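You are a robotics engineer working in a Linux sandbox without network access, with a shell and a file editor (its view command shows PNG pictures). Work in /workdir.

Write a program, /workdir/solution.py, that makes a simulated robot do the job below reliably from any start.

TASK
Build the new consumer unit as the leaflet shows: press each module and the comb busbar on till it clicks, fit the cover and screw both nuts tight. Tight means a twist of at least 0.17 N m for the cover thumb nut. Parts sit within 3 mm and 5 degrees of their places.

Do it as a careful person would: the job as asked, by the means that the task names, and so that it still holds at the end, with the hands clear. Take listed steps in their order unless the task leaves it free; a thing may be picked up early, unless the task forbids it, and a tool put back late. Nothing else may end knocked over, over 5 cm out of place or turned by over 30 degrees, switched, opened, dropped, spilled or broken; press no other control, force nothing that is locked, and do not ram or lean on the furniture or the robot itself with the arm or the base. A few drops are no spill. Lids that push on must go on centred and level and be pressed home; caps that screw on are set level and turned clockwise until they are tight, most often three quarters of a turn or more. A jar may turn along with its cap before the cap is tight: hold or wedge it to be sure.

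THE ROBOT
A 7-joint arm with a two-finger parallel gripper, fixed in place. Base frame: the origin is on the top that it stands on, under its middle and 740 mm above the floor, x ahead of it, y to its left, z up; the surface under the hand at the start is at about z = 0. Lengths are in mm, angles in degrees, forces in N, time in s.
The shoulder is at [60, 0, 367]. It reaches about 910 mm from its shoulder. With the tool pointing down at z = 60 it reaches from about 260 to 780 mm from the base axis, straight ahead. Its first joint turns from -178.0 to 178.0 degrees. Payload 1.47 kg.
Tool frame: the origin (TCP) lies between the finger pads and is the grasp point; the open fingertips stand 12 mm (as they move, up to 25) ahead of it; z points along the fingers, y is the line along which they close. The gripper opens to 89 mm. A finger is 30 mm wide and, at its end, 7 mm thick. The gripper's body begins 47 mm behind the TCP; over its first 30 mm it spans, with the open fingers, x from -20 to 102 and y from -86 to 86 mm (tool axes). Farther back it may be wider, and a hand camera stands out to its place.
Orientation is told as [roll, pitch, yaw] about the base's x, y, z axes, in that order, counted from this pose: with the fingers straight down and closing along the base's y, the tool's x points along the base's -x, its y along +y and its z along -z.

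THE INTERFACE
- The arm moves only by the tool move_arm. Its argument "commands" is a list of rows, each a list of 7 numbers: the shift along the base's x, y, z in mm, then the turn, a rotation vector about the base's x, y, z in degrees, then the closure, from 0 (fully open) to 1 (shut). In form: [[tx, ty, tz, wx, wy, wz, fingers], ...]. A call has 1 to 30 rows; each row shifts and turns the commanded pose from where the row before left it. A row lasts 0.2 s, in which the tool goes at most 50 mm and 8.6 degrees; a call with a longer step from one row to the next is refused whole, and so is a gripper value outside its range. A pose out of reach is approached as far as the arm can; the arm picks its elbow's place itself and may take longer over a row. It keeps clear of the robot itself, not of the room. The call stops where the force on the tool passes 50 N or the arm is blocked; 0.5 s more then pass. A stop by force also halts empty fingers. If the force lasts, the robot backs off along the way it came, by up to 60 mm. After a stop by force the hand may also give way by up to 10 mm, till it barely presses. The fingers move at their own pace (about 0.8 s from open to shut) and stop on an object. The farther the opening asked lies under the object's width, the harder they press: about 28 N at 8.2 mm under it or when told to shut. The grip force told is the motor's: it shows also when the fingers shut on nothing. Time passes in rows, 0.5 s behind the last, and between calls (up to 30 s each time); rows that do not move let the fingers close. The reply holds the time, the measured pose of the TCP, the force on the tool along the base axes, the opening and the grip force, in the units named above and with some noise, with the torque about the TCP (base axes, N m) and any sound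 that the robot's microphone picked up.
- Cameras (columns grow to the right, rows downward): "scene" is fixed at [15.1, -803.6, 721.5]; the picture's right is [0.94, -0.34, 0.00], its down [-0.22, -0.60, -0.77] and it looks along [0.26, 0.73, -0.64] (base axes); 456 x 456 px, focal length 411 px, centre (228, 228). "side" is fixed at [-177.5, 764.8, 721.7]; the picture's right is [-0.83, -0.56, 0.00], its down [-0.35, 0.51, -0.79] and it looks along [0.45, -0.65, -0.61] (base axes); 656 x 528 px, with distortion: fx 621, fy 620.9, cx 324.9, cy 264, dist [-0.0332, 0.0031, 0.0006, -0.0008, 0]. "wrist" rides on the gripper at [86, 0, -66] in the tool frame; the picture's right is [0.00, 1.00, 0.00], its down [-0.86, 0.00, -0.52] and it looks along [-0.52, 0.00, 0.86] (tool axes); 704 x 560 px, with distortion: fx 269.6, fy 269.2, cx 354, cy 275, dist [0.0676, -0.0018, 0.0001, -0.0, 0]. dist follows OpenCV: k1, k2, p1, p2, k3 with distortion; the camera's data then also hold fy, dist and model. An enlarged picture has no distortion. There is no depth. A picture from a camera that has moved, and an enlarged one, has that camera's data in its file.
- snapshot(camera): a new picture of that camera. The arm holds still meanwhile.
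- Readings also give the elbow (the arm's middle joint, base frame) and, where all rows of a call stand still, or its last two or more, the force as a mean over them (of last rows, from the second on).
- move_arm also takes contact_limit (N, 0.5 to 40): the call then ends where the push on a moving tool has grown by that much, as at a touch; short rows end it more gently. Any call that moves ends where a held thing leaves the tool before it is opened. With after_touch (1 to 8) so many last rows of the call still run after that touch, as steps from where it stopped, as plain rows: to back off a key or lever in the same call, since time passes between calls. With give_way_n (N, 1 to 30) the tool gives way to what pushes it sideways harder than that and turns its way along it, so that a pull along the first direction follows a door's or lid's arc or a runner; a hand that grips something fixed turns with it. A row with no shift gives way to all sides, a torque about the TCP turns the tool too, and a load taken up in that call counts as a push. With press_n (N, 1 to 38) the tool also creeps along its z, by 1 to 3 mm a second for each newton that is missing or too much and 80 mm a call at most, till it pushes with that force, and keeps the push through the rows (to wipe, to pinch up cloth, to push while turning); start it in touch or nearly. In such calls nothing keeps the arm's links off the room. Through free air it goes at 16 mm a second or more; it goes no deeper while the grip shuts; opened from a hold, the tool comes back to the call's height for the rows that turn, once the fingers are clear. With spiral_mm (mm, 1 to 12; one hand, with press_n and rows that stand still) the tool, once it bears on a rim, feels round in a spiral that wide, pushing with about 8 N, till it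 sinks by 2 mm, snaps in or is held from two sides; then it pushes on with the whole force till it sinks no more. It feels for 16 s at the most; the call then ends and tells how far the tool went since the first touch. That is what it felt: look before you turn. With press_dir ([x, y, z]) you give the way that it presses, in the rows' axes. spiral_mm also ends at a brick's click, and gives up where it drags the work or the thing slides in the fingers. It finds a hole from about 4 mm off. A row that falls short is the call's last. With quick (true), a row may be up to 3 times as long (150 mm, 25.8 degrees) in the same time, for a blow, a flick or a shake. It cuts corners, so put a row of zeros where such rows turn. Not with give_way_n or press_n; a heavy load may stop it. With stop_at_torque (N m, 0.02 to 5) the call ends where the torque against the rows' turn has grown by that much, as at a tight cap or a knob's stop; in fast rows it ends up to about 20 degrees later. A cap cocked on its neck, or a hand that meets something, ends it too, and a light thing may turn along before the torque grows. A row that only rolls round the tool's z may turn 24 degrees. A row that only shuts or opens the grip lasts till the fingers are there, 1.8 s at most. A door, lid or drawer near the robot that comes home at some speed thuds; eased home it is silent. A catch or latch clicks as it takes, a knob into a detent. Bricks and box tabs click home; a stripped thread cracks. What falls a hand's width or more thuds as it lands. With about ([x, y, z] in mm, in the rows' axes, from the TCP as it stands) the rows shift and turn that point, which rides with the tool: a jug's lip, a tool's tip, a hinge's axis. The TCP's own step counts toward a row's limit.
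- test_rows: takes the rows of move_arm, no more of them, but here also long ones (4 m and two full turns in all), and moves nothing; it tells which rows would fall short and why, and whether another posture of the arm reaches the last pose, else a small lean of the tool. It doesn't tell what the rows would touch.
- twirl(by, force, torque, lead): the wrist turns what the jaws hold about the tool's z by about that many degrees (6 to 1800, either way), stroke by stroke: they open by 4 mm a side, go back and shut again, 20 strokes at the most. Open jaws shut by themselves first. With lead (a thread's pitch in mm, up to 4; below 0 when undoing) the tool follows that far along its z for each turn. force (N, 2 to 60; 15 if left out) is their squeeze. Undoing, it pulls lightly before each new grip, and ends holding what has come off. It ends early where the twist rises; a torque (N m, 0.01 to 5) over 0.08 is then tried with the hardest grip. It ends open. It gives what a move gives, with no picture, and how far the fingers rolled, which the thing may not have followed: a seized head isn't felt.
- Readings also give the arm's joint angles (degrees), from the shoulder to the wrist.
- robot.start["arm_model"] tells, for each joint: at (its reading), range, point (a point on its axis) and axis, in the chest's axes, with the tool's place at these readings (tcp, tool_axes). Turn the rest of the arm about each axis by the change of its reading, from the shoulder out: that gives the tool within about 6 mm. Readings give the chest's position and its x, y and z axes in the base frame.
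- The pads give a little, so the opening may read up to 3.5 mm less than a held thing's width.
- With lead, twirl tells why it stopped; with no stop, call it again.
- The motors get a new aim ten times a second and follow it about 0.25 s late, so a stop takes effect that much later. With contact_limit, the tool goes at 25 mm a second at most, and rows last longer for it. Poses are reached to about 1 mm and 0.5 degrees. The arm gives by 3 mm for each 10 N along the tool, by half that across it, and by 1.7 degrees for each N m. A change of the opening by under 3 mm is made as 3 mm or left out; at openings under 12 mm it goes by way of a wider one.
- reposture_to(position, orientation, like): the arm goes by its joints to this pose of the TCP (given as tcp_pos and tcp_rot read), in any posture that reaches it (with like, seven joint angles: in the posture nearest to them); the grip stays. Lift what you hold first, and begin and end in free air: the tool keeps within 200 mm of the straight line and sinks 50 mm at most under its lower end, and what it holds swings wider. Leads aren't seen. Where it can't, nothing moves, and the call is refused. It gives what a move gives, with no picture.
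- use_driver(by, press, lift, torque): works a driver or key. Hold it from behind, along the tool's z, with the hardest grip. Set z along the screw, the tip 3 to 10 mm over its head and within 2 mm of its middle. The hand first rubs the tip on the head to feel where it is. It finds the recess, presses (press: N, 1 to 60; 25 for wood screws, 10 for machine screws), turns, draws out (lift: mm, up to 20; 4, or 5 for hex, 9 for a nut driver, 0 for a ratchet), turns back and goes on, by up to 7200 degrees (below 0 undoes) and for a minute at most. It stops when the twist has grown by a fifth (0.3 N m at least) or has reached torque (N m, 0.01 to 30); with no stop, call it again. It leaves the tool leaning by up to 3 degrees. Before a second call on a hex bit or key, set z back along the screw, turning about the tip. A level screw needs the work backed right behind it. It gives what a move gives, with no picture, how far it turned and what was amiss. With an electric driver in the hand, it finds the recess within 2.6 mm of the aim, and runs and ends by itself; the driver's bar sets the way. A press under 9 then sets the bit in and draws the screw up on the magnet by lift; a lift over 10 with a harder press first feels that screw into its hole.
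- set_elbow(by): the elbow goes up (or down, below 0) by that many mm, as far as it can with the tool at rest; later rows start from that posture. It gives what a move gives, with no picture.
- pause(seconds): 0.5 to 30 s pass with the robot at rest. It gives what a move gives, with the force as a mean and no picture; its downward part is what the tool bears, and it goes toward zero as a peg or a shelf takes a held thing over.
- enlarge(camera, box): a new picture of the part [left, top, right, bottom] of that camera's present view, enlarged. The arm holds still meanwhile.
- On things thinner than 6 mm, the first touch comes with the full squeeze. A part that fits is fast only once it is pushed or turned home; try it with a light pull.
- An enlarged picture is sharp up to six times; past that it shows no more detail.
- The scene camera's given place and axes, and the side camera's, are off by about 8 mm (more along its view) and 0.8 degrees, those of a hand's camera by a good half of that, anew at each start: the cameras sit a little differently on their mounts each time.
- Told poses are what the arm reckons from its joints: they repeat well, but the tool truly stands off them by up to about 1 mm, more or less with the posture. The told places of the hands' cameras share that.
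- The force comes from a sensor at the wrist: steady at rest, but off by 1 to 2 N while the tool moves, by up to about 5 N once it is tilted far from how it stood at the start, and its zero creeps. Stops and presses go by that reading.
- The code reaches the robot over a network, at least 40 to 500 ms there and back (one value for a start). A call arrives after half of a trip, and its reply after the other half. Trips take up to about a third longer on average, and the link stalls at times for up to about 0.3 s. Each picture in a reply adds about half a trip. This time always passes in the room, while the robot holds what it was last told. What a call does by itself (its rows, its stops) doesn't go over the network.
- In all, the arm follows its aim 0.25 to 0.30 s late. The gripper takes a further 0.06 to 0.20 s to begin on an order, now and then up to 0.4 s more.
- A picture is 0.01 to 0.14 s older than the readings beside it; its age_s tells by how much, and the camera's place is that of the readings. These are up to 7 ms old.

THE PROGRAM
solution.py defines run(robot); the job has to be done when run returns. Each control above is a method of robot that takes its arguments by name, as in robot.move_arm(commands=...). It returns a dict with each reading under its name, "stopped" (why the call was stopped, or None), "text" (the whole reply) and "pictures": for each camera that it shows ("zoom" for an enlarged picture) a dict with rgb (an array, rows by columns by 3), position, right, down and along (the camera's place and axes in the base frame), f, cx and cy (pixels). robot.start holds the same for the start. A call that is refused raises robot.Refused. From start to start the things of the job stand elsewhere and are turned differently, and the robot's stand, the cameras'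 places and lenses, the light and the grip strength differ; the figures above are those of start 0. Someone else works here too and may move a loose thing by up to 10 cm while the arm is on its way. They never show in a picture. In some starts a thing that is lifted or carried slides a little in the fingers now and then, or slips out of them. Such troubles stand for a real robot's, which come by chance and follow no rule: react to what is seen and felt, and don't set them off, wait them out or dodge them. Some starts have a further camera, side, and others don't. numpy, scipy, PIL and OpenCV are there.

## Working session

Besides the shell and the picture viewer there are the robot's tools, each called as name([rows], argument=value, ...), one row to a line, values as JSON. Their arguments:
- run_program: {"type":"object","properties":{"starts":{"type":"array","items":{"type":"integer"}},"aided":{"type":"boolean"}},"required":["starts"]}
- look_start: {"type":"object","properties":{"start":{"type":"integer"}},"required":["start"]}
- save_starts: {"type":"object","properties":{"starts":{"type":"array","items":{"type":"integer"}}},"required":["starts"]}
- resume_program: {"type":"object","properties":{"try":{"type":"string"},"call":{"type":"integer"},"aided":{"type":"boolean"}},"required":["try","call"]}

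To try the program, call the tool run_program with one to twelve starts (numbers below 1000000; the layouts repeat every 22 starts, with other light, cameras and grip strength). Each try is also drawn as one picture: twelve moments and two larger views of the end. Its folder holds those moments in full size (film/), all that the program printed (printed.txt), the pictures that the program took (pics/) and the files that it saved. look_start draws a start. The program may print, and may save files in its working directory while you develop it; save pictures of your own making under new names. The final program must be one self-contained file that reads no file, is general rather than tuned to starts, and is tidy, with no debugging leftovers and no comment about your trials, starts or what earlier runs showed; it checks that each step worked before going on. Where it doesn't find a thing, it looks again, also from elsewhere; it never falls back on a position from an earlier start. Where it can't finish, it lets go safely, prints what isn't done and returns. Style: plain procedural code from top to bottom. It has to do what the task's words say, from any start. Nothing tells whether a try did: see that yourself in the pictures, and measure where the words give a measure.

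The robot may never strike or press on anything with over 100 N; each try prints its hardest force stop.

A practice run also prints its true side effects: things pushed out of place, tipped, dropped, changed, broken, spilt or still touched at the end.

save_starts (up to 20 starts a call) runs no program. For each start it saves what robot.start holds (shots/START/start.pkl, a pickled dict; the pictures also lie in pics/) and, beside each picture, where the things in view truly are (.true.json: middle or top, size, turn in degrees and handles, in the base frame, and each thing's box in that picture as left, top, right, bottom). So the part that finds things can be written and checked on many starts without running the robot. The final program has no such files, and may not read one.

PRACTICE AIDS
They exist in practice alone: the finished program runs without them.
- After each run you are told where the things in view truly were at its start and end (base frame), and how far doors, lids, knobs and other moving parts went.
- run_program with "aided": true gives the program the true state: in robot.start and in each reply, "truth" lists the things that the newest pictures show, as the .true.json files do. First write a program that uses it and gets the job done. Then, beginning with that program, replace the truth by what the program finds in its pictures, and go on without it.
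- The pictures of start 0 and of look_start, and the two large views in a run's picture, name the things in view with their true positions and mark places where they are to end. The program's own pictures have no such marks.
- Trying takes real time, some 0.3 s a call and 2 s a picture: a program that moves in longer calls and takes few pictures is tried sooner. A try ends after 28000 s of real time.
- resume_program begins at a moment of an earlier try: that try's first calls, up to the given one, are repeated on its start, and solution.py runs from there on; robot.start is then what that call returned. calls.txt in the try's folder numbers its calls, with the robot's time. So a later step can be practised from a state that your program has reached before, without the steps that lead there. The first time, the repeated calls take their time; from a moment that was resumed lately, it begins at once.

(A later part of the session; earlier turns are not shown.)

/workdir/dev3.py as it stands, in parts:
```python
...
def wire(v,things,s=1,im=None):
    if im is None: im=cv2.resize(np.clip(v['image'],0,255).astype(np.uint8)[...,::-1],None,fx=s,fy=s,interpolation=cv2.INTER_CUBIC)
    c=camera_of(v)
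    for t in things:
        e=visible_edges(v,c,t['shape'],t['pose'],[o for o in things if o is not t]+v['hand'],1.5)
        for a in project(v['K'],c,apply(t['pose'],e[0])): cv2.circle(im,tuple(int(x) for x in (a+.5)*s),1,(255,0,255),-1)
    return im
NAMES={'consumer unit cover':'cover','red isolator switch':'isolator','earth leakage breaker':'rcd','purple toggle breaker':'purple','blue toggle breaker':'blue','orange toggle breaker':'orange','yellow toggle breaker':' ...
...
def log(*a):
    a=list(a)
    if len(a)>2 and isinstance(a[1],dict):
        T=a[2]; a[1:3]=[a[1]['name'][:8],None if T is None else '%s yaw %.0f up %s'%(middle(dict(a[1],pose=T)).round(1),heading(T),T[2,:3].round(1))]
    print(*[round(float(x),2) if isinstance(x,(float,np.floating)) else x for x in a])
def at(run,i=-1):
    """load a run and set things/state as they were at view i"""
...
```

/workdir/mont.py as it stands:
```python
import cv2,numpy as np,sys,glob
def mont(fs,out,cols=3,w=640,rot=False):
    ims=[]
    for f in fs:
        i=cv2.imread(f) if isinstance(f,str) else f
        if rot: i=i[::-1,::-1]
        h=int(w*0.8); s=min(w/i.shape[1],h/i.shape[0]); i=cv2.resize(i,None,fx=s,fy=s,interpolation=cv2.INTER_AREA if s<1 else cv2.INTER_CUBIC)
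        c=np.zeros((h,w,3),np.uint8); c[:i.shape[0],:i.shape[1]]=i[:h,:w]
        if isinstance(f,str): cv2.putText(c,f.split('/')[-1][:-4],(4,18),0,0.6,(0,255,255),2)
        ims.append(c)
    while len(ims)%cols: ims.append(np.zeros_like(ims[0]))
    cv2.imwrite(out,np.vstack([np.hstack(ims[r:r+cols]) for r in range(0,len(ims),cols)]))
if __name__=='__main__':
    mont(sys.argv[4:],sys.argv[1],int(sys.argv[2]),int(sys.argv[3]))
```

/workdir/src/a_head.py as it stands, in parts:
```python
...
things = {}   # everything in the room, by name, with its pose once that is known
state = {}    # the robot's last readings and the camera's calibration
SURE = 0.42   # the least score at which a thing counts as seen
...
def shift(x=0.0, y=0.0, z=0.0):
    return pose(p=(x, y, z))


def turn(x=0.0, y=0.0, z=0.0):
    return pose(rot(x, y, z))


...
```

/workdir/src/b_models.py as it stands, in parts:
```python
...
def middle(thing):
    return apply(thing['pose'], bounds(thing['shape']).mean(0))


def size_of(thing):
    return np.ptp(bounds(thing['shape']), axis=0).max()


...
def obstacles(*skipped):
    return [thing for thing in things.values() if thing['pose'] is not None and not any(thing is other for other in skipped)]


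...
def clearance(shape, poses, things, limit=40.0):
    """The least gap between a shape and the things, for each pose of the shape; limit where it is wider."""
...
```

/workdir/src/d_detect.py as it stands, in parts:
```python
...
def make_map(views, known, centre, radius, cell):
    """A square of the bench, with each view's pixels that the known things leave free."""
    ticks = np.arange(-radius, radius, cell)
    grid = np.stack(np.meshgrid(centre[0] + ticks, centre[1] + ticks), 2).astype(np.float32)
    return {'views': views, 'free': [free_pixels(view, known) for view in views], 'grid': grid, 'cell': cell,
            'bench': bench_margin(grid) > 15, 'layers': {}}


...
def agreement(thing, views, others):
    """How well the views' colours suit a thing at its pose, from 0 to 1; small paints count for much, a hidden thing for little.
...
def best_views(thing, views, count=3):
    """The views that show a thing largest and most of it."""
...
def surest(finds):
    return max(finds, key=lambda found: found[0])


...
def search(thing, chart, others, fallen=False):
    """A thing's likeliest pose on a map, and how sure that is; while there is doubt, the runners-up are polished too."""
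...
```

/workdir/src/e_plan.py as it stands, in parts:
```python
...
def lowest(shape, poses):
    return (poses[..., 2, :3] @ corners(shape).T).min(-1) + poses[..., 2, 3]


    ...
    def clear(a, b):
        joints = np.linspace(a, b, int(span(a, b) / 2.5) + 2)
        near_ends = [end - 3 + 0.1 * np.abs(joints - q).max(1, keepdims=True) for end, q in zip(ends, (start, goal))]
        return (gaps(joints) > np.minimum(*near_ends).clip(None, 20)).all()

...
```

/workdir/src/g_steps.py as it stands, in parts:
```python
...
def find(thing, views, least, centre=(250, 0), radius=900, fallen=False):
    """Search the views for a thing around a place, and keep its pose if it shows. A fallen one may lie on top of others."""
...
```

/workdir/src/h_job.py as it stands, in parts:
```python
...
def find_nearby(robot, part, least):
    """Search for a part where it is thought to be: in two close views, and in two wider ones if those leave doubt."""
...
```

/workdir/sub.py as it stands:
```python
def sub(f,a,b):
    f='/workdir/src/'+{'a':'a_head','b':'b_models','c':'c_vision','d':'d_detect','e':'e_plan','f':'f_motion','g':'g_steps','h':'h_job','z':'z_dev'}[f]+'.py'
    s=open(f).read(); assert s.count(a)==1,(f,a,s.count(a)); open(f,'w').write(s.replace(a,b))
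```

```bash
cd /workdir && cat src/h_job.py src/z_dev.py src/z_drop.py
```

```text
# ---------------------------------------------------------------- handling the parts

def find_nearby(robot, part, least):
    """Search for a part where it is thought to be: in two close views, and in two wider ones if those leave doubt."""
    views = []
    for joints, margin in zip(viewpoints(part, 4), (60, 60, 130, 130)):
        travel(robot, joints)
        views.append(look(robot, around(part, margin)))
        if len(views) == 2 and find(part, views, PLAIN, middle(part), 200):
            return True
    return find(part, views, least, middle(part), 220, fallen=True)


def locate(robot, part):
    """Find a part's exact pose; where it isn't as last seen, look over the whole bench, each time from elsewhere."""
    if part['pose'] is not None and find_nearby(robot, part, SURE):
        return
    for radius, least in ((440, SURE), (330, 0.9 * SURE), (520, 0.8 * SURE)):
        part['pose'] = None
        take_stock(survey(robot, radius))
        if part['pose'] is not None and find_nearby(robot, part, least):
            return
    raise RuntimeError("it can't be found")


def reach(robot, T, limit=8):
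    """Move the tool to T with care. Gives how far short of it a touch, or the arm's reach, ended the move."""
    reply = glide(robot, T, contact_limit=limit)
    short = apart(T, state['tool'])[0]
    log('reach', reply['stopped'] or ('SHORT' if short > 3 else None), short)
    check_hold()
    return short if reply['stopped'] or short > 3 else 0.0


def approach(robot, ways, kind):
    """Go to the upper end of the bare or the laden way, and give that way."""
    state['tried'] = ways
    travel(robot, ways[kind]['joints'])
    return ways[kind]


def leave(robot, way):
    """Take the way out from where the tool is."""
    start = state['tool']
    for step, speed in ((way['corner'], 40), (way['hover'], 100)):
        glide(robot, step @ start, speed)
        check_hold()


def see_in_hand(part, view):
    """Fit the held part in a view: close to how it was gripped, unless it has plainly slid or turned between the pads."""
    tool, pads = state['tool'], shift(z=fingertip(state['gap']) - 10)

    def fitted(nudge, slack):
        trial = dict(part, pose=tool @ pads @ nudge @ inv(pads) @ part['gripped'])
        return fit(trial, [view], scenery(part), slack, (3, 2.5, 2, 1.5, 1, 0.8, 0.8), tool[:3, :3])[:2]

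    T, edges = fitted(np.eye(4), (1.5, 0.5, 1.5, 0.4, 0.5, 0.4))
    slid = apart(T, tool @ part['gripped'])[0] > 2.5
    if slid or edges < 0.75:
        nudges = [shift(z=z) @ turn(y=lean) for z in (-3, 0, 6) for lean in (-10, -5, 0, 5, 10)]
        moved, most = max((fitted(nudge, (3, 0.5, 3, 1, 4, 1)) for nudge in nudges), key=lambda found: found[1])
        log('loose', edges, most)
        if slid or most > max(edges + 0.15, 0.4):
            T, part['gripped'] = moved, inv(tool) @ moved
    log('in hand', edges, part, inv(tool) @ T)
    part.update(pose=T, in_hand=inv(tool) @ T)


def check_grip(part, plan, view):
    """Raise if the held part no longer sits in the fingers as the plan needs it to."""
    see_in_hand(part, view)
    distance, angle = apart(plan['grip'], inv(part['in_hand']))
    if distance > 2.5 or angle > 3:
        raise RuntimeError('it has moved in the fingers')


def take(robot, part, plan):
    """Grip a part as planned and lift it."""
    ways, planned = plan['pick'], part['pose']
    set_gap(robot, ways['gap'])
    way = approach(robot, ways, 'bare')
    sure, T = judge(part, planned, [look(robot, around(part, 25))], scenery(part), 4)
    log('hover', part, T, sure, apart(planned, T))
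    if sure < 0.7 * SURE or apart(planned, T)[0] > 6:
        raise RuntimeError("it isn't where it was")
    part['pose'], T = T, T @ plan['grip']
    settle(robot, way['hover'] @ T, 0.6)
    start = state['tool']
    if reach(robot, way['corner'] @ T) > 3 or reach(robot, T) > 3:
        glide(robot, start, 60)
        raise RuntimeError("the fingers didn't get down to it")
    settle(robot, T, 0.6)
    in_hand = inv(state['tool']) @ part['pose']
    part.update(gripped=in_hand, in_hand=in_hand, width=plan['width'])
    set_gap(robot, plan['width'] - 10)
    log('grip', state['gap'], DEV['reply']['grip_force'], DEV['reply']['force'])
    if not -4.5 < state['gap'] - plan['width'] < 2.5:
        let_go(robot, ways)
        raise RuntimeError("the fingers didn't close on it as they should")
    state['held'] = part
    leave(robot, ways['laden'])


def let_go(robot, ways):
    state['held'] = None
    set_gap(robot, ways['gap'])
    leave(robot, ways['bare'])


def put_down(robot, part, plan):
    """Stand the held part on the bench."""
    way = approach(robot, plan['place'], 'laden')
    check_grip(part, plan, look(robot, around(part, 15)))
    T = plan['target'] @ inv(part['in_hand'])
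    settle(robot, way['hover'] @ T, 0.6)
    start = state['tool']
    if reach(robot, way['corner'] @ T) > 3 or reach(robot, shift(z=-4) @ T, 4) > 8:
        glide(robot, start, 60)
        raise RuntimeError('it met something on its way down to the bench')
    log('put', part['pose'][2, 3] - plan['target'][2, 3])
    let_go(robot, plan['place'])


# ---------------------------------------------------------------- fitting the parts

def built_unit():
    """The unit and what is already fitted to it, as one thing."""
    fitted = [shifted(things[name]['shape'], things[name]['seat'][:3, 3]) for name in state['built'][1:]]
    return dict(things['unit'], shape=np.vstack([things['unit']['shape'], *fitted]))


def press(robot, force, strokes=np.zeros((6, 2)), **options):
    """Push down with a force, shifting by the strokes along and across the rail meanwhile."""
    rows = [[*things['unit']['pose'][:3, :2] @ stroke, 0, 0, 0, state['closure']] for stroke in strokes]
    note(robot.move_arm(commands=np.array(rows).tolist(), press_n=force, press_dir=[0, 0, -1], **options))
    log('press', force, options, DEV['reply']['force'], DEV['reply']['text'] if options else '')
    check_hold()


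def height_over(part, seat):
    return part['pose'][2, 3] - seat[2, 3]


def line_up(robot, part, plan):
    """Lower the held part to just over its seat, steering by pictures that show both. Gives the seat as last seen."""
    part['seat'], built = inv(things['unit']['pose']) @ plan['target'], built_unit()
    approach(robot, plan['place'], 'laden')
    for aside, height in part['stages'] + part['stages'][-1:]:
        target = dict(part, pose=built['pose'] @ part['seat'])
        view = look(robot, np.vstack([around(part, 15), around(target, 30)]))
        check_grip(part, plan, view)
        built['pose'], edges, _ = fit(built, [view], [part], (3, 3, 0.5, 0.05, 0.05, 0.5), (3, 2, 1.5, 1, 0.8))
        log('sight', edges, (inv(things['unit']['pose']) @ built['pose'])[:3, 3], 'off', inv(built['pose'] @ part['seat']) @ part['pose'])
        stage = built['pose'] @ shift(aside, 0, height) @ part['seat']
        rise = max(0, height_over(part, stage))
        settle(robot, shift(z=rise) @ stage @ inv(part['in_hand']))
        if rise > 2 and reach(robot, stage @ inv(part['in_hand'])) > 1.5:
            break
        log('lowered', (inv(stage) @ part['pose'])[:3, 3])
    return built['pose'] @ part['seat']


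def set_on(robot, part, seat, highest):
    """Lower the held part till it bears on its seat. If it stays higher than that, it has met a rim: feel for the way in."""
    if height_over(part, seat) < 26:
        reach(robot, shift(z=-2 - height_over(part, seat)) @ state['tool'], 5)
    log('lowered', (inv(seat) @ part['pose'])[:3, 3])
    if height_over(part, seat) > highest and height_over(part, seat) < 26:
        if part['name'] in MODULES:
            press(robot, 9, np.repeat([(-0.7, 0), (0, 0), (0.7, 0), (0, -1), (0, 1), (0, -1), (0, 0)], (2, 8, 2, 2, 4, 2, 2), 0))
        else:
            press(robot, 8, spiral_mm=3)
        log('at', (inv(seat) @ part['pose'])[:3, 3])
    if height_over(part, seat) > highest:
        raise RuntimeError('it caught on its way down to its seat')


def press_home(robot, part, seat):
    """Press a module or the busbar on, harder and harder, till it is heard to click."""
    set_on(robot, part, seat, 3.5)
    for force in (14, 22, 30, 37, 38):
        if 'snap' not in state['heard']:
            press(robot, force)
            log('at', (inv(seat) @ part['pose'])[:3, 3])
            if height_over(part, seat) > 2.5:
                break
    bottomed = height_over(part, seat) < 0
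    press(robot, 3)
    if 'snap' not in state['heard']:
        if part['name'] == BLANK and bottomed:
            part['gripped'] = part['gripped'] @ turn(z=180)
        raise RuntimeError("it didn't click")


def screw_on(robot, part, seat):
    """Set a nut on its stud and turn it till the twist shows it to be tight."""
    set_on(robot, part, seat, 8.1)
    state['held'] = None
    for _ in range(6):
        reply = note(robot.twirl(by=1080, force=15, torque=0.25, lead=1.0))
        state['closure'] = 1 - state['gap'] / 88.7
        log('twirl', (inv(seat) @ state['tool'] @ part['in_hand'])[:3, 3], reply['text'])
        if 'torque asked for' in (reply['stopped'] or ''):
            return
    raise RuntimeError("it doesn't come tight")


def check_seat(robot, part):
    """Raise unless pictures from two sides show the part on its seat."""
    part['pose'] = seat = things['unit']['pose'] @ part['seat']
    views = []
    for joints in viewpoints(part, 2):
        travel(robot, joints)
        views.append(look(robot, around(part, 30)))
    part['pose'], edges, _ = fit(part, views, scenery(part), (3,) * 6, (5, 4, 3, 2, 1.5, 1, 1))
    off = inv(things['unit']['pose']) @ part['pose'] - part['seat']
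    log('seated', edges, inv(seat) @ part['pose'])
    if edges < 0.45 or (np.abs(off[:3, 3]) > (2.2, 2.8, 3.8)).any() or np.linalg.norm(off[:3, 2]) > np.radians(4):
        raise RuntimeError("it doesn't sit in its place")
    part['pose'] = seat


def carry_once(robot, part):
    """Take a part to its seat and make it fast there, or else to a better place on the bench. Gives whether it is fitted."""
    if state['held']:
        see_in_hand(part, look(robot, around(part, 15)))
    else:
        locate(robot, part)
    plan = plan_step(part)
    log('plan', plan['final'], plan['width'], plan['place']['gap'], plan['grip'][:3, 3], plan['grip'][:3, 2], plan['target'][:3, 3])
    if not state['held']:
        take(robot, part, plan)
    if not plan['final']:
        put_down(robot, part, plan)
        state['shunned'].append(plan['place'])
        return False
    state['heard'] = ''
    seat = line_up(robot, part, plan)
    if part['name'] in NUTS:
        screw_on(robot, part, seat)
    elif part['name'] == 'cover':
        set_on(robot, part, seat, 1.8)
    else:
        press_home(robot, part, seat)
    let_go(robot, plan['place'])
    check_seat(robot, part)
    return True


def install(robot, part):
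    """Fit a part. After a mishap begin anew from free air, and in another posture if that comes nearly as easy."""
    state.update(shunned=[], tried={'posture': state['joints'], 'tool': state['tool']})
    for _ in range(14):
        try:
            if carry_once(robot, part):
                state['built'].append(part['name'])
                return
        except (RuntimeError, robot.Refused) as trouble:
            print(f"{part['name']}: {trouble}")
            log('TROUBLE', part['name'], str(trouble))
            state['shunned'].append(state['tried'])
            lift(robot, TRAVEL_HEIGHT + 10)
            if state['held'] and state['gap'] < part['width'] - 5:
                state['held'] = None
    raise RuntimeError(f"the {part['name']} can't be fitted")


def put_away(robot, part):
    """Stand the held part on a free spot; failing that, lower it where it is till it rests, and let it go."""
    try:
        plan = plan_aside(part, held_grip(part))
        if plan:
            put_down(robot, part, plan)
    except (RuntimeError, robot.Refused) as trouble:
        print(f"{part['name']}: {trouble}")
    if state['held']:
        glide(robot, shift(z=-5 - lowest(part['solid'], part['pose'])) @ state['tool'], contact_limit=4)
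        state['held'] = None
        set_gap(robot, part['width'] + 10)


def run(robot):
    order = [*MODULES, 'busbar', 'cover', *NUTS]
    begin(robot)
    try:
        explore(robot)
        for name in order:
            log('=====', name)
            install(robot, things[name])
    except (RuntimeError, robot.Refused) as trouble:
        print(f"Stopped, since {trouble}. Not fitted: {', '.join(name for name in order if name not in state['built'])}.")
        if state['held']:
            put_away(robot, state['held'])
    lift(robot, 200)


import pickle, time, traceback
np.set_printoptions(precision=1, suppress=True, linewidth=200)
DEV = {'views': [], 'truth': [], 'tag': '', 't': 0, 'calls': 0, 'log': [], 'last': None}
_look, _note, _swing, _run = look, note, swing, run
def _fmt(x):
    if isinstance(x, (float, np.floating)): return '%.2f' % x
    if isinstance(x, tuple): x = np.array(x)
    if isinstance(x, np.ndarray) and x.shape == (4, 4): return '%s %s' % (x[:3, 3], rotvec(x[:3, :3]))
    return str(x).replace('\n', ' | ')
def log(*a):
    a = list(a)
    if a[0] == 'reach':
        if not a[1]: return
        a[1] = 'TOUCH' if 'force on the tool changed' in a[1] else a[1]
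    if a[0] == 'in hand':
        part, H = a[2:]; change = H @ inv(part['in_hand']); c = apply(part['in_hand'], bounds(part['shape']).mean(0))
        a[2:] = [apply(change, c) - c, rotvec(change[:3, :3])]
    elif len(a) > 2 and isinstance(a[1], dict):
        T = a[2]
        a[1:3] = [a[1]['name'][:8], None if T is None else '%s yaw %.0f up %s' % (middle(dict(a[1], pose=T)).round(1), heading(T), T[2, :3].round(1))]
    if a[0] == '=====': DEV['tag'] = a[1]
    DEV['log'].append('[%d v%d %.0fs] ' % (DEV['calls'], len(DEV['views']) - 1, DEV['t']) + ' '.join(_fmt(x) for x in a))
def look(robot, points=None):
    v = _look(robot, points)
    DEV['views'].append(dict(jpg=cv2.imencode('.jpg', v['image'].round().astype(np.uint8), [1, 95, cv2.IMWRITE_JPEG_SAMPLING_FACTOR, cv2.IMWRITE_JPEG_SAMPLING_FACTOR_444])[1], K=v['K'], told=v['told'], hand=v['hand'], tag=DEV['tag'], mount=state['mount'],
                             poses={n: t['pose'] for n, t in things.items()}, held=state['held'] and state['held']['name'], t=DEV['t'], tool=state['tool'], joints=state['joints'], gap=state['gap'], built=list(state['built']), truth=DEV.get('lasttruth'), call=DEV['calls']))
    return v
def swing(robot, joints):
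    _swing(robot, joints)
    if np.abs(joints - state['joints'])[[1, 3, 4, 5, 6]].max() > 15: log('swing off', joints.round(), state['joints'].round())
class Spy:
    def __init__(self, robot): self.r = robot
    def __getattr__(self, name):
        f = getattr(self.r, name)
        if name in ('start', 'Refused'): return f
        def call(**k):
            r = f(**k); DEV['calls'] += 1; DEV['t'] = r.get('time_s', DEV['t'])
            if 'truth' in r: DEV['lasttruth'] = r['truth']
            if name != 'enlarge': DEV['reply'] = r
            if len(DEV['views']) < 14: DEV['truth'] += r.get('truth', [])
            s = [l for l in r['text'].split('\n') if any(w in l.lower() for w in ('sound', 'thud', 'click', 'crack', 'heard'))]
            if s: log('SOUND', s)
            if r.get('stopped') and 'contact_limit' not in k: log('STOP', name, r['stopped'], r.get('tcp_pos'), r.get('finger_gap'))
            return r
        return call
def run(robot):
    t0 = time.process_time(); DEV['tag'] = 'survey'
    try:
        _run(Spy(robot))
    except Exception:
        print(traceback.format_exc()[-500:]); log(traceback.format_exc())
    finally:
        log('cpu', time.process_time() - t0, 'built', len(state['built']) - 1); print(DEV['log'][-1])
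        open('log.txt', 'w').write('\n'.join(DEV['log']) + '\n')
        pickle.dump(dict(views=DEV['views'], truth=DEV['truth'], state={k: v for k, v in state.items() if k != 'held'},
                         things={n: {k: v for k, v in t.items() if k != 'grips'} for n, t in things.items()}), open('o.pkl', 'wb'))

# dev only: fault injection
_line_up, _locate = line_up, locate
FAULT = {'done': set(), 'rng': None}
def _rng(robot):
    if FAULT['rng'] is None: FAULT['rng'] = np.random.default_rng(int(abs(sum(robot.start['tcp_pos'])) * 10) + int(robot.start['pictures']['wrist']['rgb'].sum() % 1000))
    return FAULT['rng']
def line_up(robot, part, plan):
    r = _rng(robot)
    if part['name'] not in FAULT['done']:
        FAULT['done'].add(part['name'])
        if r.random() < (0.25 if part['name'] in MODULES else 0.5):
            approach(robot, plan['place'], 'laden')
            h = r.uniform(25, 90); d = np.r_[r.uniform(-4, 4, 2), min(0, h - height_over(part, plan['target']))]
            glide(robot, shift(*d) @ state['tool'], 60, rest=1, contact_limit=5)
            log('DROP', height_over(part, plan['target']))
            set_gap(robot, part['width'] + 10)
            state['held'] = None
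            raise RuntimeError('DROPPED on purpose')
    return _line_up(robot, part, plan)
def locate(robot, part):
    r = _rng(robot)
    if ('m', part['name']) not in FAULT['done'] and part['pose'] is not None:
        FAULT['done'].add(('m', part['name']))
        if r.random() < 0.25:
            a = r.uniform(0, 6.28); log('MOVED', part['name'])
            part['pose'] = shift(100 * np.cos(a), 100 * np.sin(a)) @ part['pose']
    return _locate(robot, part)
```

```bash
cd /workdir && cat stock.py hov.py dev3.py refind.py show.sh sub.py; ls runs | tail -40; du -sh runs; df -h /workdir | tail -1
```

```text
# stock.py pattern... : redo explore() offline on recorded runs and compare with the truth
from dev3 import *
import dev3,json
S={}
def lg(*a):
    if a[0]=='find': S[a[1]['name']]=a[3]
    if a[0]=='calibration': S['cal']='%s z%.1f y%.2f'%(a[1],a[4][2],a[5])
dev3.log=lg
for d in sorted(sum([glob.glob(f'runs/{p}*/o.pkl') for p in sys.argv[1:]],[])):
    d=d.split('/')[1]; V,t=loadrun(d); t0=time.time()
    n=next(i for i,v in enumerate(V) if v['poses']['unit'] is not None); m=n+6
    state.update(mount=np.eye(4),height_slack=10,bench=np.array([[0,0,-1e3]]),built=['unit'])
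    it=iter(V[n:m]); dev3.viewpoints=lambda *a:range(6); dev3.travel=lambda *a:0; dev3.look=lambda *a:next(it); dev3.lift=lambda *a:0; dev3.survey=lambda *a:V[:n]
    explore(None); out=''
    for name,th in things.items():
        if 'rests' not in th or name in('unit','leaflet'): continue
        c=[x for a,x in t if a in name and (name!='block' or a=='block')]
        if th['pose'] is None: out+=' %s:NONE(%.2f)'%(name[:4],S[name]); continue
        e=min([np.linalg.norm(middle(th)-x['centre']) for x in c] or [-1])
        out+=' %s%.0f'%(name[:2],100*S.get(name,0))+('!%d'%e if e>6 else '')
    print(d[4:],S['cal'],out,'%.0fs'%(time.time()-t0),flush=True)
    for v in V: v.clear()
# hov.py pattern...: redo each hover check with the present code
from dev3 import *
import re
for d in sorted(sum([glob.glob(f'runs/{p}*/o.pkl') for p in sys.argv[1:]],[])):
    d=d.split('/')[1]; V,t=at(d); state['height_slack']=.1; out=''
    for l in open(f'runs/{d}/log.txt'):
        m=re.match(r'\[\d+ v(\d+) \d+s\] hover .*\] ([\d.]+) \[',l)
        if not m: continue
        v=V[int(m[1])]; part=things[v['tag']]
        if v['tag'] not in TOGGLES: continue
        for n in things: things[n]['pose']=v['poses'].get(n)
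        s=judge(part,part['pose'],[v],scenery(part),4)[0]; v.pop('image'); v['likeness'].clear()
        if s<float(m[2])-.04 or s<.45: out+=' v%s %s %s>%.2f'%(m[1],v['tag'][:4],m[2],s)
    print(d[4:],out,flush=True)
import pickle,sys,time,os,glob
_f=[f for f in sorted(glob.glob('/workdir/src/[a-h]_*.py'))]
exec(compile(''.join(open(f).read() for f in _f),'all','exec'))
import dev
from mont import mont
np.set_printoptions(precision=2,suppress=True,linewidth=170)
if 'state' not in globals(): state={}
state['mount']=np.eye(4); state['shunned']=[]
def oldviews(O):
    V=[]
    for tag,T,pic,gap in O:
        v=dev.view(pic,T); M=pose(Rotation.from_euler('xyz',(-31.13,0,90),degrees=True).as_matrix(),(86.41,0,-66.13))
        told=v['T'].copy(); told[:3,3]=T[:3,3]+(told@inv(M))[:3,:3]@M[:3,3]
        im=v['im'].astype(np.float32)
        if 'dist' in pic:
            m=cv2.undistort(np.full(im.shape[:2],255,np.uint8),v['K'],np.array(pic['dist']))<250
            im=cv2.inpaint(v['im'],m.astype(np.uint8),1,cv2.INPAINT_NS).astype(np.float32) if 0 else im
        V.append(dict(im=v['im'],image=cv2.GaussianBlur(im,(0,0),.8),K=v['K'],told=told,hand=[dict(shape=hand_shape(gap)[:-2],pose=told@inv(M))],tag=tag))
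    return V
def wire(v,things,s=1,im=None):
    if im is None: im=cv2.resize(np.clip(v['image'],0,255).astype(np.uint8)[...,::-1],None,fx=s,fy=s,interpolation=cv2.INTER_CUBIC)
    c=camera_of(v)
    for t in things:
        e=visible_edges(v,c,t['shape'],t['pose'],[o for o in things if o is not t]+v['hand'],1.5)
        for a in project(v['K'],c,apply(t['pose'],e[0])): cv2.circle(im,tuple(int(x) for x in (a+.5)*s),1,(255,0,255),-1)
    return im
NAMES={'consumer unit cover':'cover','red isolator switch':'isolator','earth leakage breaker':'rcd','purple toggle breaker':'purple','blue toggle breaker':'blue','orange toggle breaker':'orange','yellow toggle breaker':'yellow','green toggle breaker':'green','grey blanking module':'blank','comb busbar':'busbar','cover thumb nut':'nut','consumer unit leaflet':'leaflet','grooved block':'block','slotted stand':'stand'}
def tlist(t):
    o=[]
    for x in t:
        n=NAMES[x['name']]
        if not any(a==n and np.linalg.norm(np.array(x['centre'])-b['centre'])<8 for a,b in o): o.append((n,x))
    return o
def centred(R,c,sh): return pose(R,np.array(c)-R@bounds(sh).mean(0))
NAMES.update({'earth leakage breaker':'earth leakage breaker','grey blanking module':'blanking module',**{f'{c} toggle breaker':f'{c} breaker' for c in 'purple blue orange yellow green'.split()}})
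def white_of(V):
    px=np.vstack([v['image'][30:420:4,40:660:4].reshape(-1,3) for v in V]); m=px.min(1); return np.median(px[m>np.percentile(m,93)],0)
class Lazy(dict):
    def __missing__(self,k):
        if k!='image': raise KeyError(k)
        self[k]=cv2.imdecode(self['jpg'],1).astype(np.float32); return self[k]
def loadrun(d):
    o=pickle.load(open(f'/workdir/runs/{d}/o.pkl','rb'))
    o['views']=[Lazy(v,likeness={}) for v in o['views']]
    things.clear(); things.update(make_parts())
    add_fixture('pedestal', [box((-215, 141), (-130, 219), (70, 101), 'slate'), disc(0, 0, 110, (0, 70), 'slate'), disc(-90, 180, 45, (101, 1200), 'slate')])
    add_fixture('column', [disc(60, 0, 65, (101, 430), 'white')])
    state.update(o['state']); state['held']=None; state['shunned']=[]
    return o['views'],tlist(o['truth'])
def err(th,T,t):
    c=middle(dict(th,pose=T)); e=[(np.linalg.norm(c-x['centre']),(heading(T)-x['yaw']+180)%360-180 if x['tilt']<80 else 0) for a,x in t if a in th['name']]
    return '%.0f/%.0f'%min(e) if e else '?'

def log(*a):
    a=list(a)
    if len(a)>2 and isinstance(a[1],dict):
        T=a[2]; a[1:3]=[a[1]['name'][:8],None if T is None else '%s yaw %.0f up %s'%(middle(dict(a[1],pose=T)).round(1),heading(T),T[2,:3].round(1))]
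    print(*[round(float(x),2) if isinstance(x,(float,np.floating)) else x for x in a])
def at(run,i=-1):
    """load a run and set things/state as they were at view i"""
    d=os.path.basename(sorted(glob.glob(f'/workdir/runs/{run}*'))[0]); V,t=loadrun(d); o=pickle.load(open(f'/workdir/runs/{d}/o.pkl','rb')); v=V[i]
    prepare_parts()
    for n,x in o['things'].items():
        if n not in things: things[n]=x
        if 'seat' in x: things[n]['seat']=x['seat']
        things[n]['pose']=v['poses'].get(n)
    state.update(mount=v['mount'],tool=v['tool'],joints=v['joints'],gap=v['gap'],built=list(v['built']))
    if v['held']:
        p=state['held']=things[v['held']]; p.update(in_hand=inv(v['tool'])@p['pose'],width=v['gap'])
    return V,t
import sys; sys.path.insert(0,'/workdir')
from dev3 import *
import dev3,re
# refind.py RUN [names]: redo each close find of a run with the present code; compare with the truth
dev3.log=lambda *a: L.append(a[3])
for d in sorted(glob.glob(f'runs/{sys.argv[1]}*')):
    d=d[5:]; V,t=at(d); state['height_slack']=float(os.environ.get('HS',.1)); out=''
    for l in open(f'runs/{d}/log.txt'):
        m=re.match(r'\[\d+ v(\d+) \d+s\] find (\w+).* ([\d.]+)$',l)
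        if not m or int(m[1])<15 or V[int(m[1])]['tag'][:4]!=m[2][:4] or (sys.argv[2:] and m[2][:4] not in sys.argv[2:]): continue
        i=int(m[1]); v=V[i]; part=things[v['tag']]
        for n in things: things[n]['pose']=v['poses'].get(n)
        if part['pose'] is None: continue
        L=[]; find(part,V[i-1:i+1],0,middle(part),200)
        x=min([x for x in v['truth'] if NAMES[x['name']] in part['name']],key=lambda x:np.linalg.norm(x['centre']-middle(part)))
        P=apply(part['pose'],corners(part['solid'])); out+=' %s %s>%.2f e%.1f t%d;'%(m[2][:4],m[3],L[0],np.linalg.norm((x['centre']-middle(part))[:2]),abs(x['tilt']-np.degrees(np.arccos(np.clip(part['pose'][2,2],-1,1)))))
    print(d,out)
#!/bin/sh
# show.sh run [from-regex] : compact log
sed -n "/${2:-.}/,\$p" runs/$1*/log.txt | sed 's/| joint angles.*chest axes: [^|]*//; s/time_s.*| force/force/; s/stopped in row \([0-9]*\): the force on the tool changed[^[]*/TOUCH /; s/  */ /g' | cut -c1-${3:-300}
def sub(f,a,b):
    f='/workdir/src/'+{'a':'a_head','b':'b_models','c':'c_vision','d':'d_detect','e':'e_plan','f':'f_motion','g':'g_steps','h':'h_job','z':'z_dev'}[f]+'.py'
    s=open(f).read(); assert s.count(a)==1,(f,a,s.count(a)); open(f,'w').write(s.replace(a,b))
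019_start113
019_start114
019_start115
019_start116
020_start100
020_start101
020_start102
020_start117
020_start118
020_start119
020_start120
020_start121
021_start101
022_start102
022_start103
022_start104
022_start105
022_start106
022_start107
022_start108
022_start109
022_start110
022_start118
022_start121
023_start107
023_start121
023_start122
023_start125
023_start126
023_start127
023_start130
023_start131
024_start122
024_start132
024_start133
024_start134
024_start135
024_start136
024_start137
024_start138
4.5G	runs
/dev/vda        252G  6.5G   75G   8% /
```

```bash
cd /workdir && cp -r src old/src_024 && cat > e1.py <<'EOF'
from sub import sub
sub('d',"""    identity = means[toggle, toggle] / max(0.15, means[toggle].max()) if toggle and weights[toggle] else 1
""","""    identity = 1 if not toggle else means[toggle, toggle] / max(0.15, means[toggle].max()) if weights[toggle] else 0.4
""")
sub('d',"""def judge(thing, T, views""",'''def misfit(thing, T, others):
    """How far a thing at T stands inside another, or floats, in tenths of its size. The leaflet has to face the robot."""
    height, worst = lowest(thing['solid'], T), -clearance(thing['solid'], T, others)[0]
    if thing['name'] != 'leaflet':
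        worst = max(worst, -height, min(height - 8, clearance(thing['solid'], T, obstacles(thing))[0]))
    elif T[:2, 2] @ T[:2, 3] > 0:
        return np.inf
    return max(worst, 0) / max(8, size_of(thing) / 10)


def judge(thing, T, views''')
sub('d',"""    return np.sqrt(edges * agreement(trial, views, others)), trial['pose']


def plausible(thing, T, others):
    \"\"\"Nothing stands inside another thing, and the leaflet faces the robot.\"\"\"
    if thing['name'] == 'leaflet' and T[:2, 2] @ T[:2, 3] > 0:
        return False
    return clearance(thing['solid'], T, others)[0] > -max(8, size_of(thing) / 10)
""","""    return np.sqrt(edges * agreement(trial, views, others)) / (1 + misfit(thing, trial['pose'], others) ** 3), trial['pose']
""")
sub('d',"for T in poses if plausible(thing, T, others)]","for T in poses if misfit(thing, T, others) < 1]")
sub('d',"""    axes = np.vstack([np.eye(3), -np.eye(3)])
    nudges = [np.eye(4)] + [shift(*size_of(thing) / 9 * axis) for axis in axes if fallen or not axis[2]]
    nudges += [turn(*(12 if axis[2] else 20) * axis) for axis in axes if fallen or axis[2]]
""","""    step, sides = size_of(thing) / 9, [(1, 0), (-1, 0), (0, 1), (0, -1)]
    nudges = [shift(x * step, y * step) @ turn(z=yaw) for x, y in [(0, 0)] + sides for yaw in (-15, 0, 15)]
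    if fallen:
        nudges += [shift(z=step), shift(z=-step)] + [turn(20 * x, 20 * y) for x, y in sides]
""")
sub('g',"""        score, other = search(thing, make_map(views, [], centre, radius, cell), known, fallen)
""","""        around_unit = [other for other in known if other['name'] not in state['built']]
        score, other = search(thing, make_map(views, around_unit, centre, radius, cell), known, fallen)
""")
sub('h',"""    if part['pose'] is not None and find_nearby(robot, part, SURE):
        return
""","""    last = part['pose']
    if last is not None and find_nearby(robot, part, SURE):
        return
""")
sub('h',"""            return
    raise RuntimeError("it can't be found")""","""            return
    part['pose'] = last
    raise RuntimeError("it can't be found")""")
EOF
python3 e1.py && (timeout 570 python3 stock.py 023_start127 024_start134 023_start107 > st1.txt 2>&1 & timeout 570 python3 stock.py 023_start122 023_start121 024_start133 > st2.txt 2>&1; wait; cat st1.txt st2.txt)
```

```text
start107 [0.8] z0.2 y-89.82  co77 is65 ea64 pu69 bl61!8 or65 ye58 gr64 bl86 bl72 bu75 le65 ri45 117s
start127 [0.77] z0.2 y-89.46  co73 is55 ea66 pu65 bl58 or63 ye59 gr64 bl49 bl67 bu71 le69 ri61 128s
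start134 [0.77] z0.5 y-89.73  co73 is54 ea70 pu54 bl57 or63 ye48 gr55 bl64 bl73 bu68 le71 ri72 121s
start121 [0.76] z0.3 y-90.02  co76 is61 ea51 pu58 bl59 or66 ye55 gr62 bl61 bl68 bu68 le61 ri59 156s
start122 [0.76] z0.3 y-90.17  co74 is64 ea69 pu58 bl59 or66 ye59 gr58 bl69 bl68 bu70 le72 ri66 129s
start133 [0.79] z0.4 y-89.81  co76 is60 ea61 pu60 bl57 or60 ye52 gr62 bl45 bl72 bu77 le71 ri68 149s
```

```bash
cd /workdir && cat > fall.py <<'EOF'
# fall.py RUN...: redo each four-view search with the present code; compare with the truth
from dev3 import *
import dev3,re
dev3.log=lambda *a: L.append(a[3])
for d in sorted(sum([glob.glob(f'runs/{p}*/o.pkl') for p in sys.argv[1:]],[])):
    d=d.split('/')[1]; V,t=at(d); state['height_slack']=.1; out=''; seen={}
    for l in open(f'runs/{d}/log.txt'):
        m=re.match(r'\[\d+ v(\d+) \d+s\] fallen (\w+).* ([\d.]+)$',l)
        if not m: continue
        i=int(m[1]); v=V[i]; part=things[v['tag']]
        seen[v['tag']]=seen.get(v['tag'],0)+1
        if seen[v['tag']]>2: continue
        for n in things: things[n]['pose']=v['poses'].get(n)
        state['built']=v['built']
        if part['pose'] is None: continue
        c=middle(part); L=[]; t0=time.time(); ok=find(part,V[i-3:i+1],0.3,c,220,True)
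        xs=[x for x in v['truth'] if NAMES[x['name']] in part['name']]
        if xs:
            x=min(xs,key=lambda x:np.linalg.norm(x['centre']-c))
            e='true %s t%d away %d err %.1f'%(np.array(x['centre']).round(),x['tilt'],np.linalg.norm(x['centre']-c),np.linalg.norm(x['centre']-middle(part)))
        else: e='not in view'
        print(d[4:],i,m[2][:4],m[3],'>',np.round(L,2),ok,e,'%.0fs'%(time.time()-t0),flush=True)
        for w in V[i-3:i+1]: w.pop('image',0); w['likeness'].clear()
EOF
(timeout 570 python3 fall.py 024_start122 024_start132 024_start133 024_start134 > st1.txt 2>&1 & timeout 570 python3 fall.py 024_start135 024_start136 024_start137 024_start138 > st2.txt 2>&1; wait; cat st1.txt st2.txt)
```

```text
start122 20 isol 0.85 > [0.19 0.76] True true [320. 264.  69.] t7 away 27 err 1.4 25s
start122 24 isol 0.48 > [0.16 0.7 ] True true [320. 264.  69.] t7 away 70 err 1.2 17s
start122 46 eart 0.30 > [0.13 0.28] False true [210. -19.  34.] t161 away 296 err 296.8 42s
start132 49 blue 0.95 > [0.21 0.2 ] False true [206. 234.  46.] t0 away 608 err 608.5 23s
start132 54 blue 0.77 > [0.25 0.16] False true [206. 234.  46.] t0 away 548 err 548.6 20s
start132 90 yell 0.79 > [0.3  0.78] True true [310. -45.  68.] t0 away 39 err 0.8 16s
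start132 125 busb 0.50 > [0.23 0.71] True true [255. -20.  37.] t180 away 94 err 1.2 13s
start132 130 busb 0.67 > [0.45 0.67] True true [255. -20.  37.] t180 away 42 err 2.4 17s
start133 17 isol 0.47 > [0.56 0.57] True true [203. 321.  18.] t90 away 99 err 0.5 31s
start133 42 eart 0.80 > [0.22 0.44] True true [ 186. -212.   31.] t108 away 197 err 179.4 57s
start133 47 eart 0.50 > [0.12 0.33] True true [ 186. -212.   31.] t108 away 323 err 188.3 37s
start134 55 purp 0.31 > [0.05 0.47] True true [ 262. -261.   46.] t0 away 230 err 178.6 39s
start134 67 purp 0.76 > [0.52 0.55] True true [ 262. -261.   46.] t0 away 1 err 1.3 37s
start134 125 blue 0.93 > [0.58 0.59] True true [ 173. -125.    9.] t90 away 206 err 1.2 47s
start134 130 blue 0.52 > [0.15 0.3 ] False true [ 173. -125.    9.] t90 away 316 err 316.7 37s
start135 26 isol 0.62 > [0.05 0.45] True true [315. 112.  52.] t90 away 121 err 19.4 45s
start135 31 isol 0.64 > [0.14 0.45] True true [315. 112.  52.] t90 away 7 err 1.1 46s
start135 53 eart 0.71 > [0.2  0.69] True true [310. 133.  68.] t0 away 75 err 0.3 16s
start135 74 blue 0.70 > [0.28 0.69] True true [170.  40.  17.] t98 away 189 err 0.7 21s
start135 103 yell 0.77 > [0.22 0.77] True true [324.  50.  69.] t7 away 64 err 0.8 17s
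start135 123 blan 0.59 > [0.6  0.61] True true [217. 344.  41.] t0 away 0 err 0.3 19s
start135 140 busb 0.29 > [0.22 0.68] True true [255.  79.  37.] t180 away 81 err 1.5 16s
start135 152 busb 0.20 > [0.2  0.25] False true [255.  79.  37.] t180 away 693 err 693.6 13s
start136 20 isol 0.74 > [0.13 0.73] True true [304.  -6.  52.] t90 away 66 err 1.2 23s
start136 49 purp 0.56 > [0.57 0.56] True true [ 230. -257.   46.] t0 away 98 err 1.7 47s
start136 65 blue 0.76 > [0.31 0.77] True true [310. -59.  68.] t0 away 63 err 1.1 20s
start136 75 oran 0.59 > [0.56 0.6 ] True true [ 147. -386.   46.] t0 away 2 err 2.0 34s
start136 85 yell 0.61 > [0.6 0.6] True true [184. 328.  46.] t0 away 100 err 1.0 42s
start136 90 yell 0.59 > [0.59 0.59] True true [185. 328.  46.] t0 away 19 err 1.1 37s
start136 121 gree 0.63 > [0.57 0.56] True true [ 206. -295.   46.] t0 away 101 err 2.1 34s
start136 150 busb 0.54 > [0.11 0.37] True true [270. -68.  80.] t0 away 51 err 96.7 27s
start136 155 busb 0.77 > [0.02 0.52] True true [270. -68.  80.] t0 away 51 err 67.5 17s
start137 64 oran 0.76 > [0.25 0.75] True true [ 206. -251.   69.] t7 away 51 err 0.9 13s
start137 126 left 0.61 > [0.59 0.58] True true [-142. -472.   11.] t0 away 99 err 1.7 9s
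start137 142 righ 0.24 > [0.15 0.  ] False true [ 168. -306.  106.] t90 away 49 err 49.5 10s
start137 306 righ 0.13 > [0.15 0.12] False true [ 168. -306.  106.] t90 away 615 err 615.5 6s
start138 91 blan 0.73 > [0.38 0.  ] True true [ 204. -309.   52.] t36 away 142 err 19.0 10s
start138 116 cove 0.74 > [0.16 0.74] True true [ 317. -197.   81.] t1 away 66 err 1.3 15s
```

```bash
cd /workdir && cat > t4.py <<'EOF'
from dev3 import *
ims=[]
for run,i in (('024_start134',55),('024_start133',42),('024_start136',155)):
    V,t=at(run,i); state['height_slack']=.1; part=things[V[i]['tag']]
    find(part,V[i-3:i+1],0.3,middle(part),220,True)
    for v in best_views(part,V[i-3:i+1],2):
        im=wire(v,[part]); ims.append(cv2.resize(im,(600,int(600*im.shape[0]/im.shape[1]))))
cv2.imwrite('v/a.png',np.hstack([np.vstack([cv2.resize(x,(600,477)) for x in ims[k:k+2]]) for k in (0,2,4)]))
EOF
timeout 500 python3 t4.py
```

```text
find purple b [ 477.3 -336.8   42.9] yaw 62 up [-0.  1. -0.] 0.05
fallen purple b [303.5 -88.4  66. ] yaw -13 up [-0.5 -0.4 -0.8] 0.47
find earth le [ 190.5 -209.7   36.8] yaw -142 up [ 0.  -0.7 -0.7] 0.22
fallen earth le [ 343.  -134.    68.8] yaw -178 up [-0.  1. -0.] 0.44
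find busbar [125.   68.3  10.7] yaw -98 up [-0.  1.  0.] 0.02
fallen busbar [245.2 -99.3  25.5] yaw 90 up [0.  0.2 1. ] 0.52
```

View /workdir/v/a.png

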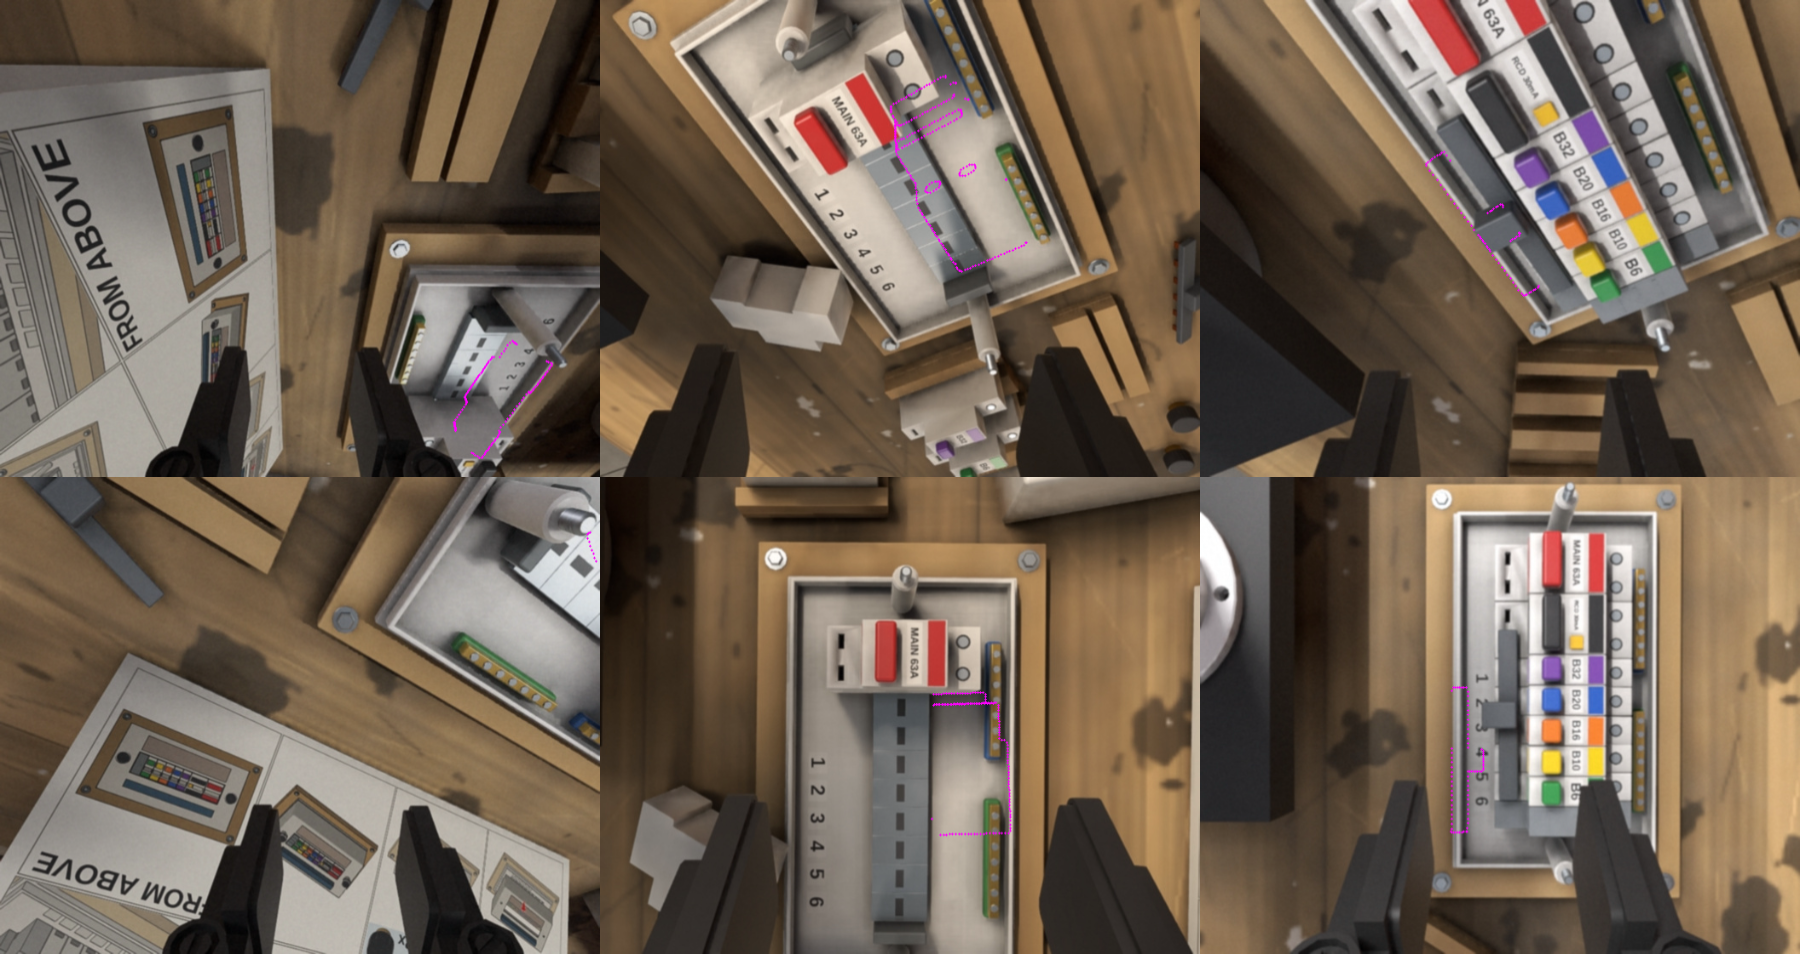

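```bash
cd /workdir && cat > e1.py <<'EOF'
from sub import sub
sub('d',"""    for rest, height in itertools.product(thing['rests'], (12, 28) if fallen else (0,)):
""","""    heights = {12, 28, max(28, 4 * round(thing['seats'][0][2, 3] / 4))} if fallen else {0}
    for rest, height in itertools.product(thing['rests'], heights):
""")
sub('g',"""        sure, T = (score, other) if score > sure + 0.08 else (sure, T)
""","""        sure, T = surest([(sure, T), (0.82 * score, other)])
""")
sub('h',"""    part['pose'] = last
    raise RuntimeError("it can't be found")""","""    part['pose'] = last
    if last is None or not find_nearby(robot, part, 0.8 * SURE):
        raise RuntimeError("it can't be found")""")
EOF
python3 e1.py; cat > t4.py <<'EOF'
from dev3 import *
for run,i in (('024_start136',150),('024_start136',155),('024_start137',142)):
    V,t=at(run,i); state['height_slack']=.1; part=things[V[i]['tag']]
    find(part,V[i-3:i+1],0.3,middle(part),220,True)
EOF
timeout 500 python3 t4.py; for r in 024_start134 024_start122 024_start133; do grep -n "no way" runs/$r/log.txt | head -2; done; ./show.sh 024_start122 "===== earth" 200 | head -40
```

```text
find busbar [  66.6 -282.9   10.8] yaw 30 up [-0.  -1.  -0.2] 0.11
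fallen busbar [270.5 -67.   80.6] yaw -90 up [-0.  0.  1.] 0.62
find busbar [125.   68.3  10.7] yaw -98 up [-0.  1.  0.] 0.02
fallen busbar [270.3 -67.1  80.5] yaw -90 up [0.  0.1 1. ] 0.6
find right nu [   7.8 -123.1   12.5] yaw -15 up [-0.  1. -0.] 0.15
fallen right nu [ 168.6 -305.9  105.6] yaw 73 up [-0.  1.  0.] 0.75
234:[494 v138 1176s] TROUBLE blue breaker there is no way to move it
236:[499 v140 1185s] TROUBLE blue breaker there is no way to move it
33:[60 v20 147s] TROUBLE isolator there is no way to move it
97:[196 v56 490s] TROUBLE earth leakage breaker there is no way to move it
[120 v35 297s] ===== earth leakage breaker
[124 v37 303s] find earth le [ 458.6 -225.2 17.8] yaw 112 up [ 1. 0. -0.] 0.85
[124 v37 303s] plan False 45.00 65.00 [19.3 0. 75.7] [-0.7 -0. -0.7] [ 480. -279.9 0. ]
[127 v38 312s] hover earth le [ 458.4 -225.3 17.8] yaw 99 up [ 1. 0. -0.] 0.77 [0.3 0.1]
[130 v38 320s] grip 44.80 25.10 [2.6, 0.7, 1.2]
[137 v39 334s] loose 0.57 0.60
[137 v39 334s] in hand 0.57 [-0.4 -0.1 -0.6] [ 0.2 0. -0.2]
[142 v39 344s] reach TOUCH 4.47
[142 v39 344s] put 0.35
[149 v41 356s] find earth le [ 481.5 -279.9 37.4] yaw -0 up [-0. 0. 1.] 0.80
[149 v41 356s] plan True 45.00 65.00 [ 8.5 0. 72.2] [ 0. 0. -1.] [310.5 236.1 29.2]
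[152 v42 365s] hover earth le [ 481.6 -280.1 37.3] yaw -0 up [-0. 0. 1.] 0.69 [0.3 0.2]
[159 v42 378s] grip 45.20 24.40 [0.0, -0.4, 0.3]
[164 v42 388s] DROP 82.83
[165 v42 389s] TROUBLE earth leakage breaker DROPPED on purpose
[171 v44 397s] find earth le [329.1 227.1 149.1] yaw -91 up [-0. -0. 1.] 0.27
[175 v46 409s] find earth le [221.6 10.3 42.9] yaw 34 up [-0. 1. 0.] 0.29
[175 v46 409s] fallen earth le [223.4 19.9 52.3] yaw 40 up [-0.1 1. 0.1] 0.30
[191 v54 451s] find leaflet [556.2 135.6 132.7] yaw -85 up [-0. 0.9 0.5] 0.82
[191 v54 451s] find cover [444.8 532.6 41.4] yaw 99 up [-0. 0. 1.] 0.73
[191 v54 451s] find earth le [210.5 -17.3 34.2] yaw 124 up [-0. -0.3 -0.9] 0.84
[191 v54 451s] find purple b [279. -51.7 45.1] yaw -91 up [-0. 0. 1.] 0.58
[191 v54 451s] find blue bre [114.2 324.1 45.2] yaw -123 up [-0. 0. 1.] 0.58
[191 v54 451s] find orange b [ 279. -205.6 45.2] yaw -91 up [-0. 0. 1.] 0.67
[191 v54 451s] find yellow b [198.1 452.2 45.2] yaw -123 up [0. 0. 1.] 0.59
[191 v54 451s] find green br [279.3 -96.9 45.2] yaw -90 up [-0. 0. 1.] 0.61
[191 v54 451s] find blanking [204.1 609.7 8.8] yaw -156 up [1. 0. 0.] 0.71
[191 v54 451s] find busbar [407.7 -80.5 19.2] yaw -93 up [0. 0. 1.] 0.73
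[191 v54 451s] find left nut [ 159.3 -207.4 10.1] yaw -135 up [ 0. -0. 1.] 0.74
[191 v54 451s] find right nu [ 378.5 -177.3 10.1] yaw -147 up [ 0. -0. 1.] 0.70
[196 v56 490s] find earth le [211. -18.8 34.2] yaw 124 up [-0. -0.3 -0.9] 0.92
[196 v56 490s] TROUBLE earth leakage breaker there is no way to move it
[201 v58 503s] find earth le [211. -19. 34.2] yaw 124 up [-0. -0.3 -0.9] 0.87
[201 v58 503s] TROUBLE earth leakage breaker there is no way to move it
[206 v60 515s] find earth le [211.1 -19. 34.2] yaw 124 up [-0. -0.3 -0.9] 0.86
[206 v60 515s] TROUBLE earth leakage breaker there is no way to move it
[211 v62 528s] find earth le [211. -18.8 34.1] yaw 124 up [-0. -0.3 -0.9] 0.89
[211 v62 528s] TROUBLE earth leakage breaker there is no way to move it
[216 v64 540s] find earth le [211.2 -18.7 34. ] yaw -56 up [-0. 0.3 -0.9] 0.88
[216 v64 540s] TROUBLE earth leakage breaker there is no way to move it
```

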